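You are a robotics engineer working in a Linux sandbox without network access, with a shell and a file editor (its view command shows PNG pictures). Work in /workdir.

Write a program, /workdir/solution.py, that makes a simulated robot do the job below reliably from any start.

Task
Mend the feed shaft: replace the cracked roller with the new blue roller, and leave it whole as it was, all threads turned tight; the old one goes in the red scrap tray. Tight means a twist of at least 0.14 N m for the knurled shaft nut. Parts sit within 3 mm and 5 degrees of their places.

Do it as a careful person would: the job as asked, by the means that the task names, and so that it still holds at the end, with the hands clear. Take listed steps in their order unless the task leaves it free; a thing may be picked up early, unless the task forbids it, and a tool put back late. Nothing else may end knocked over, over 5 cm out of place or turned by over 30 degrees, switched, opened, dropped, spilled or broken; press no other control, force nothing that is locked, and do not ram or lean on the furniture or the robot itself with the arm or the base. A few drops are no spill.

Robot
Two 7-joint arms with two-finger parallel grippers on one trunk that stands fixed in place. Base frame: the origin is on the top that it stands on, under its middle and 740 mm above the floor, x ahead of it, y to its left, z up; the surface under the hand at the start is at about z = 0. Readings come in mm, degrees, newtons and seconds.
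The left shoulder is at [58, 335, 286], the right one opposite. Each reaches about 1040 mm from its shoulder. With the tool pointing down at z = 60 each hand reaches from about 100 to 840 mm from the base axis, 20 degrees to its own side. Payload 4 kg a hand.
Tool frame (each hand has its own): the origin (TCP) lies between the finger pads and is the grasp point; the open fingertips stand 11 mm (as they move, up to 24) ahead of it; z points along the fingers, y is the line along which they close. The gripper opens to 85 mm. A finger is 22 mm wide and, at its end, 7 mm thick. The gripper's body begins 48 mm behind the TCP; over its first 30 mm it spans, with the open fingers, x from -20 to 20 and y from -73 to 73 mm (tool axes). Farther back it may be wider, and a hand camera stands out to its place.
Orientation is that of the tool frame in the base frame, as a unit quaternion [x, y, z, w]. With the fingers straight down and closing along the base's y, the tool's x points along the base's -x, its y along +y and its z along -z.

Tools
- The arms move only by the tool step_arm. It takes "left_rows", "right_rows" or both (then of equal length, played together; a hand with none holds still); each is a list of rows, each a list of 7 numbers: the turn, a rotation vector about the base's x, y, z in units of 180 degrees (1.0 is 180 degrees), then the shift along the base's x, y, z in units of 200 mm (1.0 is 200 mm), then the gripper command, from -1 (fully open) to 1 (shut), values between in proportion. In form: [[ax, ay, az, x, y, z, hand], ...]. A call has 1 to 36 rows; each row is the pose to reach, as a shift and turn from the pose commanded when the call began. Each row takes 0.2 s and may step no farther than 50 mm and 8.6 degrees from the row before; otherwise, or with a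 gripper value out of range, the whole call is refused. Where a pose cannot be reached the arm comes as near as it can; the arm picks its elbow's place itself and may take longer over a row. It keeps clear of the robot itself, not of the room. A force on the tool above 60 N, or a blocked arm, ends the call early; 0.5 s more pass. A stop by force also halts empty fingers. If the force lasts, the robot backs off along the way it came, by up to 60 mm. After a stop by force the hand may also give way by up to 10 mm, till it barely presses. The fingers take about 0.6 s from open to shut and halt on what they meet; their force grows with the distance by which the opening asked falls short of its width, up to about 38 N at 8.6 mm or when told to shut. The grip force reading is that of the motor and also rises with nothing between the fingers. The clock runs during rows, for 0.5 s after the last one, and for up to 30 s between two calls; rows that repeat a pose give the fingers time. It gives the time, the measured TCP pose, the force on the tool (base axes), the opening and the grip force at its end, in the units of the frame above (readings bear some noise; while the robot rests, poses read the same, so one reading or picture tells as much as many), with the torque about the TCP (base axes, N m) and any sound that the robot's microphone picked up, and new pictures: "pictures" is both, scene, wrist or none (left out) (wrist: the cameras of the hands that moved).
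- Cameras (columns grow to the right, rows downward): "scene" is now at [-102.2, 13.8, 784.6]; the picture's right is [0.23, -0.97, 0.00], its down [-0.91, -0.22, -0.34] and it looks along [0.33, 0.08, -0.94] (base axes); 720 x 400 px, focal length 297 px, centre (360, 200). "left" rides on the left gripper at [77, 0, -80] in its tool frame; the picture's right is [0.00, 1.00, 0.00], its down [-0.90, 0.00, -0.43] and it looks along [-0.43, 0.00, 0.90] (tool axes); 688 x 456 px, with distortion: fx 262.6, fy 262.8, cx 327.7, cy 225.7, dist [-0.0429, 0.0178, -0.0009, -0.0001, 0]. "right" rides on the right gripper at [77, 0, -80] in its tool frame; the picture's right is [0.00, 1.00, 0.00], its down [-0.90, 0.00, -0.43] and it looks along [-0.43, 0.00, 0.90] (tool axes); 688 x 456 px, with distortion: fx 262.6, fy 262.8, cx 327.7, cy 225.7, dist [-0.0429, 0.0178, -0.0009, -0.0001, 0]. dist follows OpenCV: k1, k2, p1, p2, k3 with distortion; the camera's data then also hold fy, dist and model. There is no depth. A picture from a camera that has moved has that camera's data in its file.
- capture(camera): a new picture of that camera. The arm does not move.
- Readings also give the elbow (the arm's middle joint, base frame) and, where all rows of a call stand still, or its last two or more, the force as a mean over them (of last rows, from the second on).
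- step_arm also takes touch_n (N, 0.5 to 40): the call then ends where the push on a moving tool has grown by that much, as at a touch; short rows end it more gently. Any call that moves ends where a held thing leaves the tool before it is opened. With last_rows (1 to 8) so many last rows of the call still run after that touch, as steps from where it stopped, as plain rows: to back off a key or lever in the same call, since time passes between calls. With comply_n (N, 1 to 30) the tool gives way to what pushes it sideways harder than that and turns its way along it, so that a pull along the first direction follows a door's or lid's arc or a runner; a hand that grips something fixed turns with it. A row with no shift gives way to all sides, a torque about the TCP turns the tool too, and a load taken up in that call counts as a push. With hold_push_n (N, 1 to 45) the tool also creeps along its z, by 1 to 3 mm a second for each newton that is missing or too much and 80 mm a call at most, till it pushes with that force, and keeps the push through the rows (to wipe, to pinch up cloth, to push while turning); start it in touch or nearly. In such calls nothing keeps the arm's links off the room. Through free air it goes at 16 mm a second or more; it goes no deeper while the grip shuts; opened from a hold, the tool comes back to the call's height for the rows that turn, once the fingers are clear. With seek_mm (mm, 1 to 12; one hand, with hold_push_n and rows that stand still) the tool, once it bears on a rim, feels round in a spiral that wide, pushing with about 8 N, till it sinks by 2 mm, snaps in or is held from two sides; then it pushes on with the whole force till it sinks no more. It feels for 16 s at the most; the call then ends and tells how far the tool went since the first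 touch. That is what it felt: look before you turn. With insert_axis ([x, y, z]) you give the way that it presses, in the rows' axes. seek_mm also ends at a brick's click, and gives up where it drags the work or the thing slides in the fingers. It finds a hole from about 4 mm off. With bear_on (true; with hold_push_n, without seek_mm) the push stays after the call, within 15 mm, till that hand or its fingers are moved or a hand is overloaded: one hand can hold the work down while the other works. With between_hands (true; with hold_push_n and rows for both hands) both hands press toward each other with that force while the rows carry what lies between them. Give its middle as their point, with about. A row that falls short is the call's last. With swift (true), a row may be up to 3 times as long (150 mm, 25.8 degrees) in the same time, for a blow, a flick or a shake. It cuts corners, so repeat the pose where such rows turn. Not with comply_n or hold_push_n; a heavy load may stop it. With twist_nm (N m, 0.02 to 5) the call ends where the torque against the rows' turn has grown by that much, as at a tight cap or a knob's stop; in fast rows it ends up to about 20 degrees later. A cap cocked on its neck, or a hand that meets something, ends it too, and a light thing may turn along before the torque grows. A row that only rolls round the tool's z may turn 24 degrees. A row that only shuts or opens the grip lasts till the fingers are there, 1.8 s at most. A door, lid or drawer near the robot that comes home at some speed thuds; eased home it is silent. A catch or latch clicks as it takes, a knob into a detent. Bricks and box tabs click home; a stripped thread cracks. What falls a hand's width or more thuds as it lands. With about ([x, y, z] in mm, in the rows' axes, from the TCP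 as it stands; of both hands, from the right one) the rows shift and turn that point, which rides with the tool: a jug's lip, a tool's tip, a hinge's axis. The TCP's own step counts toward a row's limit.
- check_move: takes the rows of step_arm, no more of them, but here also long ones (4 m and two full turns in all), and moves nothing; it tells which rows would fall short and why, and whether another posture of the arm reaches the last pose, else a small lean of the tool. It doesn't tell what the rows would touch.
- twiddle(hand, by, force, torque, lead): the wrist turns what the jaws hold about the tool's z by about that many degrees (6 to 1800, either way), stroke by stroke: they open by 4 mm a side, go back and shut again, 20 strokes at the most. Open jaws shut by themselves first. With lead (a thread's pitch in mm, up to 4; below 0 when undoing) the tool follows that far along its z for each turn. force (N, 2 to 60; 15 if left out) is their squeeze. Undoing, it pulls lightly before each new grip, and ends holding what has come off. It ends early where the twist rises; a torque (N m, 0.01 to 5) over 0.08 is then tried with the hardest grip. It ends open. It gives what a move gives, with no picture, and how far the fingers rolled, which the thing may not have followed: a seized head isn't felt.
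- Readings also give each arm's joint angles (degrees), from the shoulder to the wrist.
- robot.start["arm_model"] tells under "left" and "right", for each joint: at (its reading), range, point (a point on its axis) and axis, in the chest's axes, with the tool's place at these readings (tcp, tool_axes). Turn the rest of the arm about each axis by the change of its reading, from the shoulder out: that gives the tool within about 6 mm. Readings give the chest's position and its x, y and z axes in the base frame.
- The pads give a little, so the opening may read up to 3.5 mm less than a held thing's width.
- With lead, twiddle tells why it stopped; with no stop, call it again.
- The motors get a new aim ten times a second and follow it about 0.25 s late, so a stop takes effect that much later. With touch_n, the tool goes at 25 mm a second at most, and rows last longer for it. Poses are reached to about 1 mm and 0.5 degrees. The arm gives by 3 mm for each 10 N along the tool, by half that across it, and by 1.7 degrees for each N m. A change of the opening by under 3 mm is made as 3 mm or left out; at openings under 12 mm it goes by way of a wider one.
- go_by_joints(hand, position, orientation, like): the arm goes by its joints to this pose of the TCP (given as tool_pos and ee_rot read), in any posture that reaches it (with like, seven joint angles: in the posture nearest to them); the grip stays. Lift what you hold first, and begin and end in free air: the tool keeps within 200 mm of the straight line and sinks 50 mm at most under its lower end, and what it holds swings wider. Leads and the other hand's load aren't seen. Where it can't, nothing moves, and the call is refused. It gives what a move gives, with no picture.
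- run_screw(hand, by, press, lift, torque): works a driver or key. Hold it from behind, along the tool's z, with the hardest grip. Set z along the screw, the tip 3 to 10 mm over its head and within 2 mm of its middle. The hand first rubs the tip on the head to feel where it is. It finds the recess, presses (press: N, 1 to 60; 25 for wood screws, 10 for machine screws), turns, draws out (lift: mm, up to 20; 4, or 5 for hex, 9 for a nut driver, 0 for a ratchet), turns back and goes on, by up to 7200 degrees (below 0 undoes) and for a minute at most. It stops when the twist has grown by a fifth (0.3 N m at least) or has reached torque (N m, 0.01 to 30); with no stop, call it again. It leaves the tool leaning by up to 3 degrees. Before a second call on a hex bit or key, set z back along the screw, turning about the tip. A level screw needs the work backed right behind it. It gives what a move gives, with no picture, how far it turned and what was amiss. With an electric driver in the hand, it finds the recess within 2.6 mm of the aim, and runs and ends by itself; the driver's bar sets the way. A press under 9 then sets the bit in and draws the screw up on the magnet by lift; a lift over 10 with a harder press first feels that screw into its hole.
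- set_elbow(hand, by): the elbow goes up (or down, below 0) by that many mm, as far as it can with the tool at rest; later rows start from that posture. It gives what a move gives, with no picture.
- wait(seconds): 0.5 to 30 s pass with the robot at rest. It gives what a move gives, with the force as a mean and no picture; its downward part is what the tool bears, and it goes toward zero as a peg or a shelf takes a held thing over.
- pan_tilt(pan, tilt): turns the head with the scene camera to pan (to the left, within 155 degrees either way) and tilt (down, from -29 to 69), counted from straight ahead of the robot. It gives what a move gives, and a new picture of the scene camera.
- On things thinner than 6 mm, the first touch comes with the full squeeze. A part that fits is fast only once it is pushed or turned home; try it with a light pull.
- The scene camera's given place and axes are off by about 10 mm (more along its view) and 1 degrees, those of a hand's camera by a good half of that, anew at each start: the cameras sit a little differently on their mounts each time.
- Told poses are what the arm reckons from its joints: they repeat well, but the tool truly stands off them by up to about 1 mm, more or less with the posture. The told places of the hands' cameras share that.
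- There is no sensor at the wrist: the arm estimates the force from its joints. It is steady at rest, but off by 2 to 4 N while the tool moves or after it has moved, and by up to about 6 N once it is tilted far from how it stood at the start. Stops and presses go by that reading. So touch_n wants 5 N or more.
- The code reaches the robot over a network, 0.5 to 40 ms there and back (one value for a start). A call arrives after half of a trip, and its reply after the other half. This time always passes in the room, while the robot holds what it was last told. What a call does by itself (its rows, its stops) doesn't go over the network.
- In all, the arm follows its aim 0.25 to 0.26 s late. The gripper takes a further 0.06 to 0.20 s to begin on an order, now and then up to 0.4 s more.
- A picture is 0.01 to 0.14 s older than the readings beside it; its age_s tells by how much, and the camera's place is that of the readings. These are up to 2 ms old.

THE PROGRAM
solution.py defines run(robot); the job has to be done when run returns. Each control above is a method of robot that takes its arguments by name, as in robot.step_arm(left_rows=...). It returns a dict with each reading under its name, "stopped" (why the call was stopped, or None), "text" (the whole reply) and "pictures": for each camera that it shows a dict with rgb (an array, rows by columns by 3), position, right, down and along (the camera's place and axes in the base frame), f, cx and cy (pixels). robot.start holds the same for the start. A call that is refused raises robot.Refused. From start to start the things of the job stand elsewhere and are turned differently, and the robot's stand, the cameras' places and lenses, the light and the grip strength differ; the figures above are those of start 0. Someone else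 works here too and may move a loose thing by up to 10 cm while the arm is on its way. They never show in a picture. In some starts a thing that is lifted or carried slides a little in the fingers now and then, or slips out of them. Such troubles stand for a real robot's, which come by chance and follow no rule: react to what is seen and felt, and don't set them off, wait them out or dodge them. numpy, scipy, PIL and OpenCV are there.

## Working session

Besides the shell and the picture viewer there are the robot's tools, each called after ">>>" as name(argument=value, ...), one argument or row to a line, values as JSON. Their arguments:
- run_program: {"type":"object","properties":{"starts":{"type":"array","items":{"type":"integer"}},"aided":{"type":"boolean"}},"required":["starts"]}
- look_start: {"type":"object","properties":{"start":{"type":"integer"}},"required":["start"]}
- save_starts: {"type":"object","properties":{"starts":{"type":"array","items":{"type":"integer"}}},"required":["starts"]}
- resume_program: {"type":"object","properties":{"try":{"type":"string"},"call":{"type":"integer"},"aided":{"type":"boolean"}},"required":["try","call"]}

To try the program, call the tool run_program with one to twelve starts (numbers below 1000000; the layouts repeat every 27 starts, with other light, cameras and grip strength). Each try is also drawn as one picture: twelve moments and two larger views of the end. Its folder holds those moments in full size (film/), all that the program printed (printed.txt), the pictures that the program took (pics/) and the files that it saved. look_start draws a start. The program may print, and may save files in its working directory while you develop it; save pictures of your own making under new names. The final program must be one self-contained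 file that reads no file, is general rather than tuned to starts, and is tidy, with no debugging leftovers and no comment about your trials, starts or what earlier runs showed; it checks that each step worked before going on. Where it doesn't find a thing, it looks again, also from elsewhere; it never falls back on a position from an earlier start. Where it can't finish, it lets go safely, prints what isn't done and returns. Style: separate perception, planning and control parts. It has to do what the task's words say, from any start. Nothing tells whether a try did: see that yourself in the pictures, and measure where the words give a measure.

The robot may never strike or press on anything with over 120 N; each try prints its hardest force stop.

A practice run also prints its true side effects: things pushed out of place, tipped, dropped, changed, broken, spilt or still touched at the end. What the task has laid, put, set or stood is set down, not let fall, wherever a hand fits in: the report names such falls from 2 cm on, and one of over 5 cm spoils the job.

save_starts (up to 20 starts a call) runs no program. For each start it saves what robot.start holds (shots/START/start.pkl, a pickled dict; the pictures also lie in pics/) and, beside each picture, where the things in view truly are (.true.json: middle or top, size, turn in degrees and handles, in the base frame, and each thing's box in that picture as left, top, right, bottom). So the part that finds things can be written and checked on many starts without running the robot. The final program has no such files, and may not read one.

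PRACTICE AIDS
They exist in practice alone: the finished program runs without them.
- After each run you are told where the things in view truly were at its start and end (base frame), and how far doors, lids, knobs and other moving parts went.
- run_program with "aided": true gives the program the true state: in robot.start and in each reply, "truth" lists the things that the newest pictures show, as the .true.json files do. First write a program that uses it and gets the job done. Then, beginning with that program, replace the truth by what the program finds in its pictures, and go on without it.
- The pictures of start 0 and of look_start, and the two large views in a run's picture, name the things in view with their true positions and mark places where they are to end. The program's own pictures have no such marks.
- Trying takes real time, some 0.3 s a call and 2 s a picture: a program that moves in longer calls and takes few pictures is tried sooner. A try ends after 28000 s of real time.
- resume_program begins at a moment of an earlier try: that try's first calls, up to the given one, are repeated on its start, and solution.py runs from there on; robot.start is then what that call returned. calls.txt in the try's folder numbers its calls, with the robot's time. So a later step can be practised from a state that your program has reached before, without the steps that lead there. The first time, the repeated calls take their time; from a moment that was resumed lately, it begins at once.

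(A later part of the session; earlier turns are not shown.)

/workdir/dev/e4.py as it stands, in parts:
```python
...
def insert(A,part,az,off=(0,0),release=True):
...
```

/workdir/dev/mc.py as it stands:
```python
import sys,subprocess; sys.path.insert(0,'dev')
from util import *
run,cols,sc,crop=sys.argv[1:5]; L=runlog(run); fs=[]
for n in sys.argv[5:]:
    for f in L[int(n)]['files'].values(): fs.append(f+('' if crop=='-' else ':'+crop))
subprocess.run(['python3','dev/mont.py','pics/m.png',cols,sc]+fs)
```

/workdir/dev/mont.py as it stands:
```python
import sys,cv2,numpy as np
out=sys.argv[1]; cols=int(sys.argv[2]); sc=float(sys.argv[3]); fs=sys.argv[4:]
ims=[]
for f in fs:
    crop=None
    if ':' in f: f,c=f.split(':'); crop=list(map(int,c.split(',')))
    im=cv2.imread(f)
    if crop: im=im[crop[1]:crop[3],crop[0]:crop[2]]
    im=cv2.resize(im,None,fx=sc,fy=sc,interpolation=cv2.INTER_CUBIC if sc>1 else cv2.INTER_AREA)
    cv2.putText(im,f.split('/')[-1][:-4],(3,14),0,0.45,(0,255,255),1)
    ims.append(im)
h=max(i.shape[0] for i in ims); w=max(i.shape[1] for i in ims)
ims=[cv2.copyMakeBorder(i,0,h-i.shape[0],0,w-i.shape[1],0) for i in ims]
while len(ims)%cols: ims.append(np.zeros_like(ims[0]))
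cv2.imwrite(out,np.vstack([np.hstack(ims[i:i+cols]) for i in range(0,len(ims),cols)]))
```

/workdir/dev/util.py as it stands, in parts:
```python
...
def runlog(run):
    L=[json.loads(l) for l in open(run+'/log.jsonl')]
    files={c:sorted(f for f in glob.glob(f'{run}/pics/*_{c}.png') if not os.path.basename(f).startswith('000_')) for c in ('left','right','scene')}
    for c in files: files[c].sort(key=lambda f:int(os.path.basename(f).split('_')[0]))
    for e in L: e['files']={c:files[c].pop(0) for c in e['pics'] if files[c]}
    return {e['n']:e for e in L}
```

View /workdir/pics/m.png

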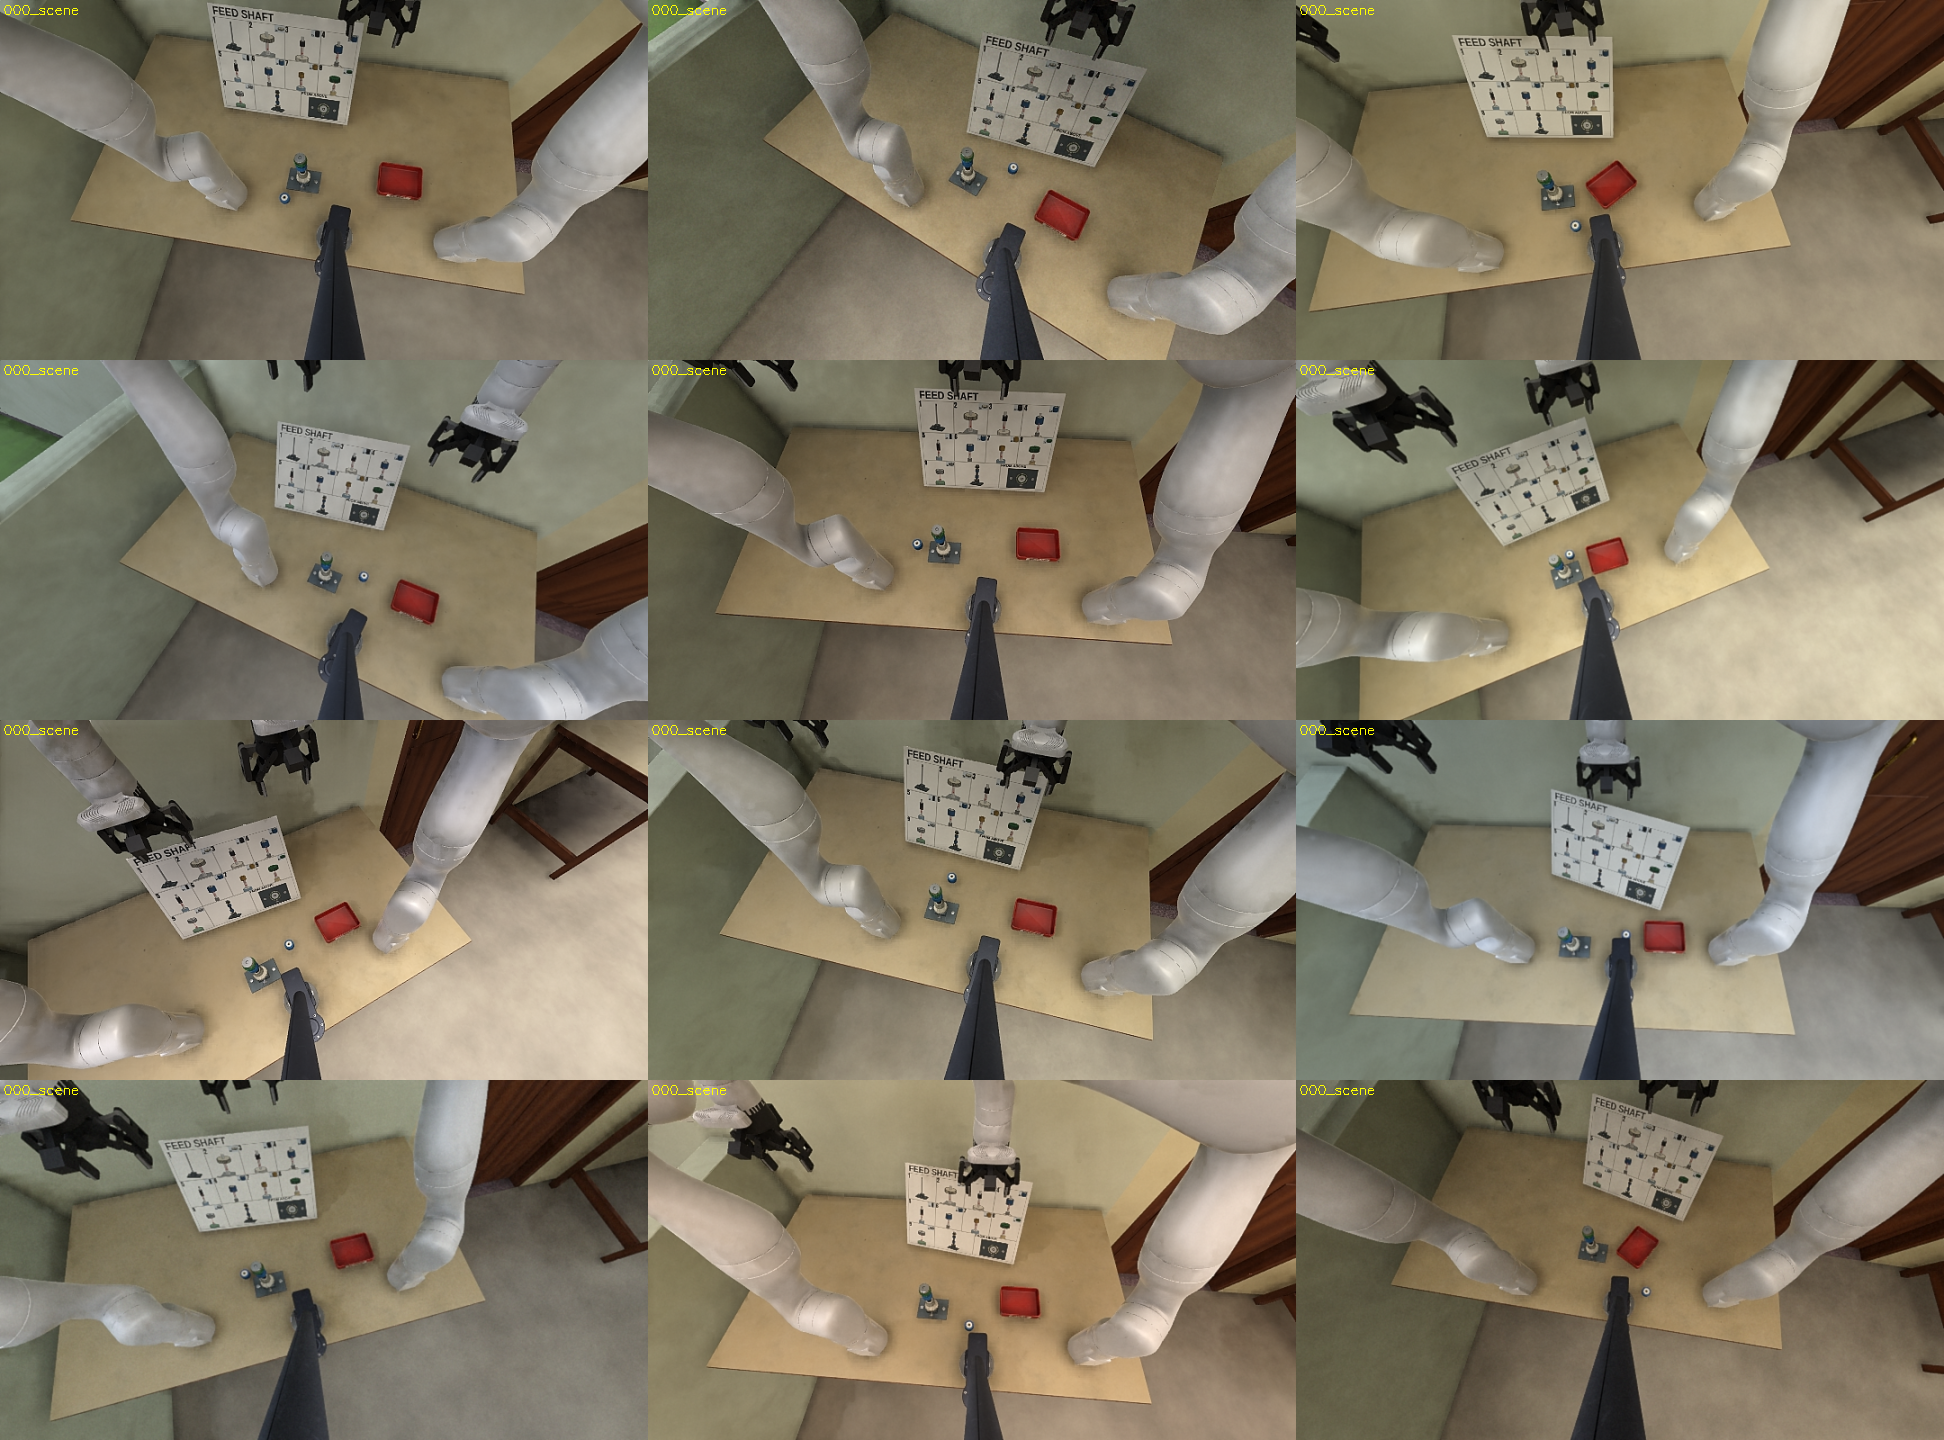

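View /workdir/pics/m2.png

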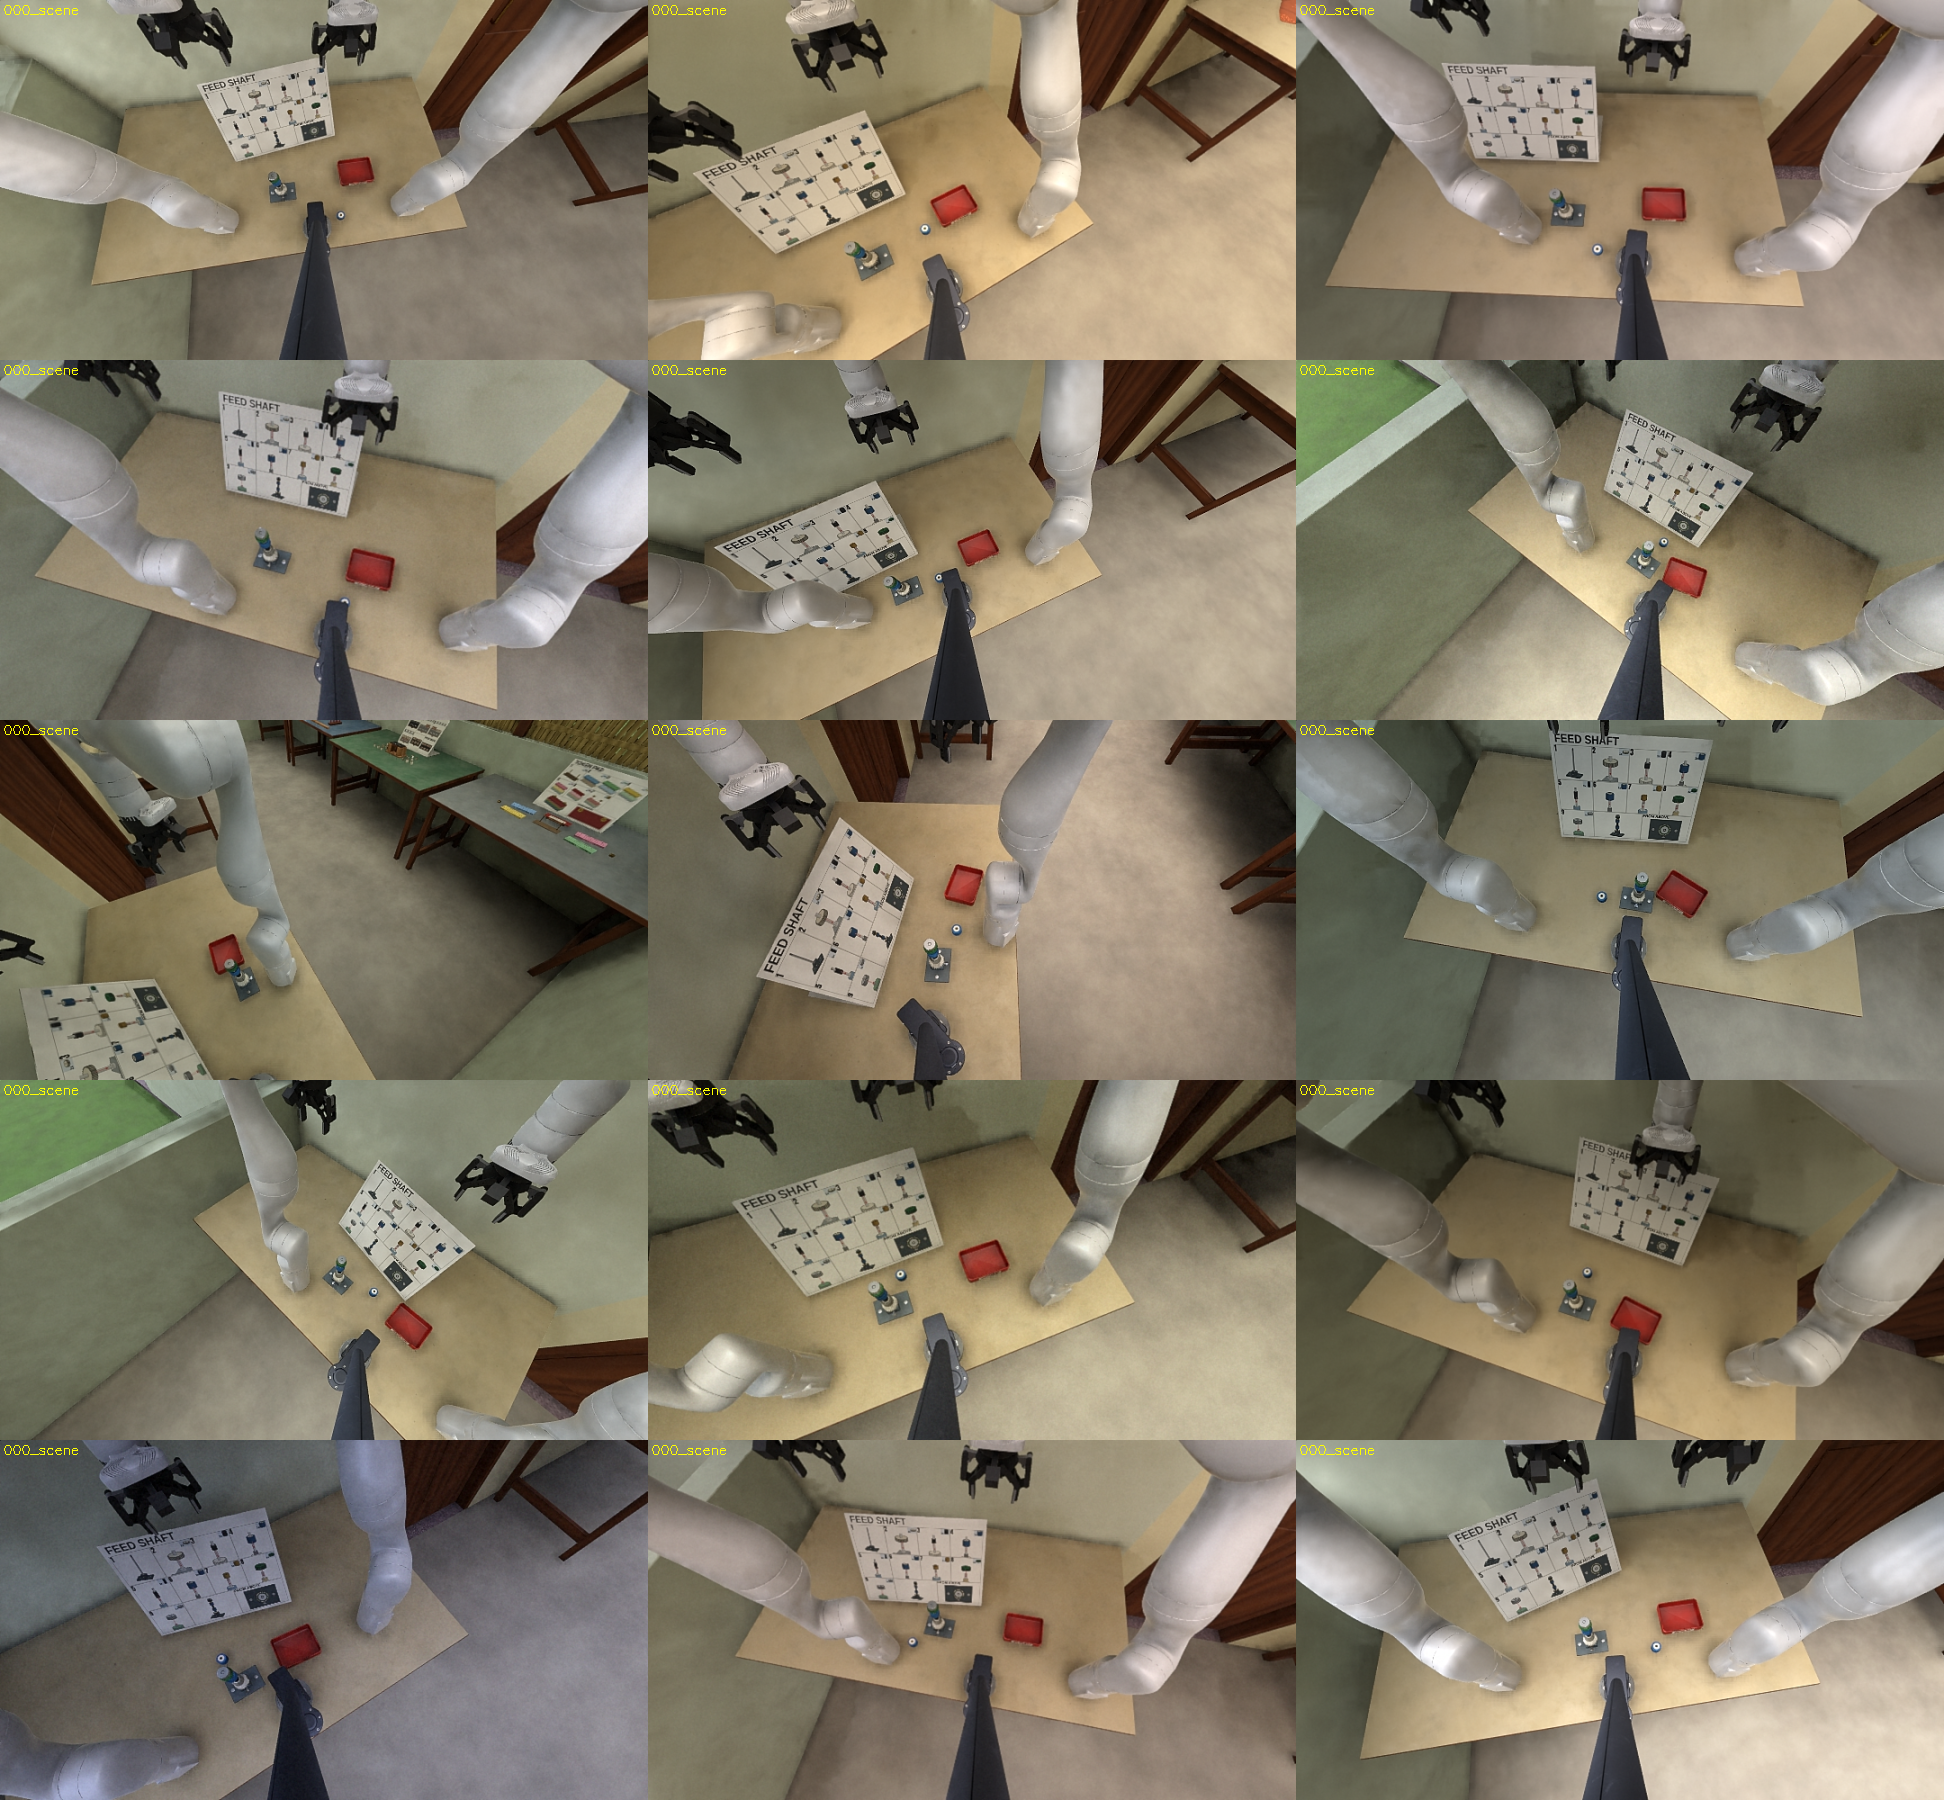

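```bash
cd /workdir; python3 - <<'E'
import sys; sys.path.insert(0,'dev')
from util import *
for run in ['runs/006_start0','runs/005_start0']:
    try:
        L=runlog(run)
    except Exception as e: print(run,e); continue
    print(run,len(L))
    for n,e in L.items():
        if e['files']: print(n,e['call'],np.round(e['reply']['right_tool_pos']).tolist(),e['reply']['right_grip_width'],list(e['files'].values())[0].split('/')[-1],end=' | ')
E
ls runs/005_start0/pics | head -50; cat runs/006_start0/pics/000_right.json
```

```text
runs/006_start0 180
000_left.json
000_left.png
000_right.json
000_right.png
000_scene.json
000_scene.png
003_right.json
003_right.png
004_right.json
004_right.png
005_right.json
005_right.png
007_right.json
007_right.png
008_right.json
008_right.png
009_right.json
009_right.png
011_right.json
011_right.png
012_right.json
012_right.png
013_right.json
013_right.png
015_right.json
015_right.png
017_right.json
017_right.png
020_right.json
020_right.png
023_right.json
023_right.png
026_right.json
026_right.png
{"position": [297.9, 16.6, 444.0], "right": [0.0008, 1.0, 0.0018], "down": [0.9024, -0.0015, 0.4308], "along": [0.4308, 0.0012, -0.9024], "f": 262.6, "cx": 327.7, "cy": 225.7, "fy": 262.8, "dist": [-0.0429, 0.0178, -0.0009, -0.0001, 0], "model": "radial", "age_s": 0.114}Traceback (most recent call last):
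  File "<stdin>", line 9, in <module>
KeyError: 'right_tool_pos'
```

```bash
cd /workdir; python3 - <<'E'
import sys; sys.path.insert(0,'dev')
from util import *
for run in ['runs/006_start0']:
    L=runlog(run)
    print(run,len(L))
    for n,e in L.items():
        if e['files'] and 'right_tool_pos' in e['reply']: print(n,np.round(e['reply']['right_tool_pos']).astype(int).tolist(),e['reply']['right_grip_width'],list(e['files'].values())[0].split('/')[-1][:3],end=' | ')
E
python3 dev/mont.py pics/m.png 4 0.7 runs/005_start0/pics/0{03,04,05,07,08,09,11,12,13,15,17,20}_right.png
```

```text
runs/006_start0 180
39 [152, 128, 248] 27.6 055 | 42 [262, 201, 39] 27.6 059 | 44 [262, 200, 27] 46.3 061 | 45 [260, 200, 77] 46.3 063 | 47 [150, 126, 231] 52.5 065 | 49 [151, 127, 184] 52.5 067 | 50 [151, 127, 184] 32.8 068 | 52 [151, 127, 252] 32.8 071 | 54 [260, 141, 38] 32.8 073 | 56 [260, 140, 26] 52.0 076 | 57 [260, 139, 76] 52.0 077 | 59 [151, 126, 232] 35.9 079 | 61 [151, 126, 171] 35.9 081 | 62 [151, 127, 171] 16.9 082 | 64 [151, 127, 252] 16.9 085 | 66 [260, 80, 39] 16.9 087 | 68 [260, 80, 27] 35.9 090 | 69 [260, 79, 76] 35.6 091 | 71 [151, 127, 235] 47.6 093 | 73 [150, 127, 150] 47.6 095 | 74 [151, 127, 150] 28.9 096 | 76 [150, 127, 255] 28.9 099 | 78 [260, 20, 41] 28.9 101 | 80 [260, 20, 30] 48.1 104 | 81 [260, 20, 80] 48.1 105 | 83 [158, 123, 237] 34.1 107 | 85 [158, 123, 119] 34.1 109 | 86 [158, 123, 119] 15.6 110 | 88 [158, 123, 258] 15.6 113 | 90 [196, 16, 45] 15.6 115 | 92 [197, 16, 33] 34.3 118 | 93 [197, 15, 83] 34.3 119 | 95 [158, 124, 235] 48.4 121 | 97 [158, 123, 91] 48.4 123 | 98 [158, 123, 91] 29.9 124 | 100 [158, 123, 254] 29.9 127 | 102 [218, -154, 45] 29.9 129 | 104 [218, -154, 33] 47.6 131 | 105 [218, -154, 80] 47.6 132 | 109 [73, 170, 80] 47.6 137 | 111 [73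, 170, 30] 47.6 139 | 112 [73, 170, 30] 29.1 140 | 114 [144, 129, 255] 29.1 142 | 115 [144, 129, 216] 29.1 143 | 117 [143, 129, 198] 29.1 146 | 122 [197, 16, 83] 34.1 151 | 124 [197, 17, 33] 34.1 154 | 125 [197, 17, 33] 15.6 155 | 127 [157, 123, 258] 15.6 157 | 128 [158, 124, 226] 15.6 158 | 131 [158, 123, 118] 15.6 162 | 135 [260, 20, 80] 48.4 166 | 137 [261, 20, 30] 48.4 168 | 138 [261, 20, 30] 28.9 170 | 140 [152, 127, 255] 28.9 172 | 141 [152, 127, 217] 28.9 173 | 143 [152, 127, 150] 28.9 175 | 147 [260, 80, 77] 35.9 180 | 149 [260, 79, 27] 35.9 182 | 150 [260, 79, 27] 16.9 183 | 152 [151, 129, 252] 16.9 185 | 153 [151, 128, 214] 16.9 186 | 155 [151, 128, 195] 16.9 188 | 159 [260, 141, 76] 51.5 193 | 161 [261, 141, 26] 51.5 195 | 162 [260, 141, 26] 32.8 196 | 164 [153, 128, 251] 32.8 198 | 165 [154, 128, 214] 32.8 199 | 168 [152, 128, 184] 32.8 203 | 172 [260, 200, 77] 46.0 207 | 174 [262, 200, 28] 46.0 209 | 175 [262, 200, 28] 27.6 210 | 177 [150, 127, 251] 27.6 212 | 178 [151, 127, 213] 27.6 213 | 
```

View /workdir/pics/m.png

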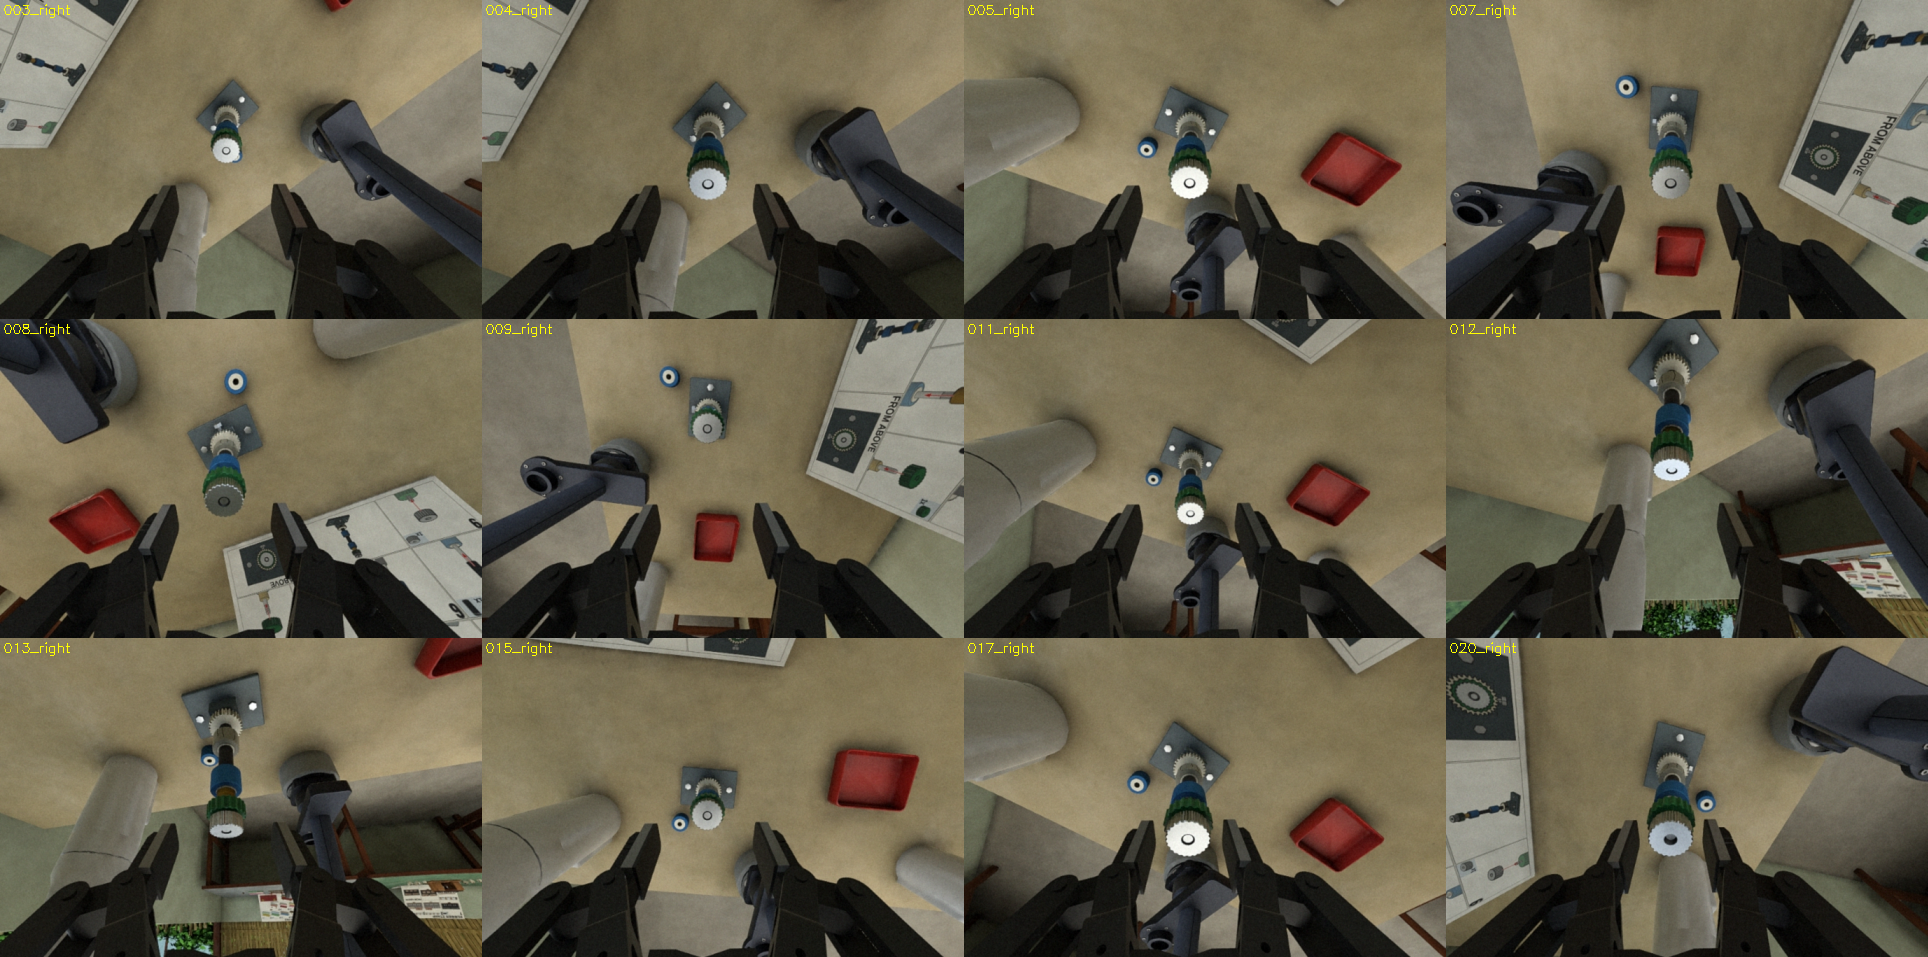

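```bash
cd /workdir; python3 dev/mc.py runs/006_start0 4 0.7 - 109 122 135 147 159 172 114 127 140 152 164 177; cp pics/m.png pics/m2.png;  python3 dev/mc.py runs/006_start0 6 1.5 230,170,430,400 111 112 115 124 125 128 137 138 141 149 150 153 161 162 165 174 175 178
```

```text
(no output)
```

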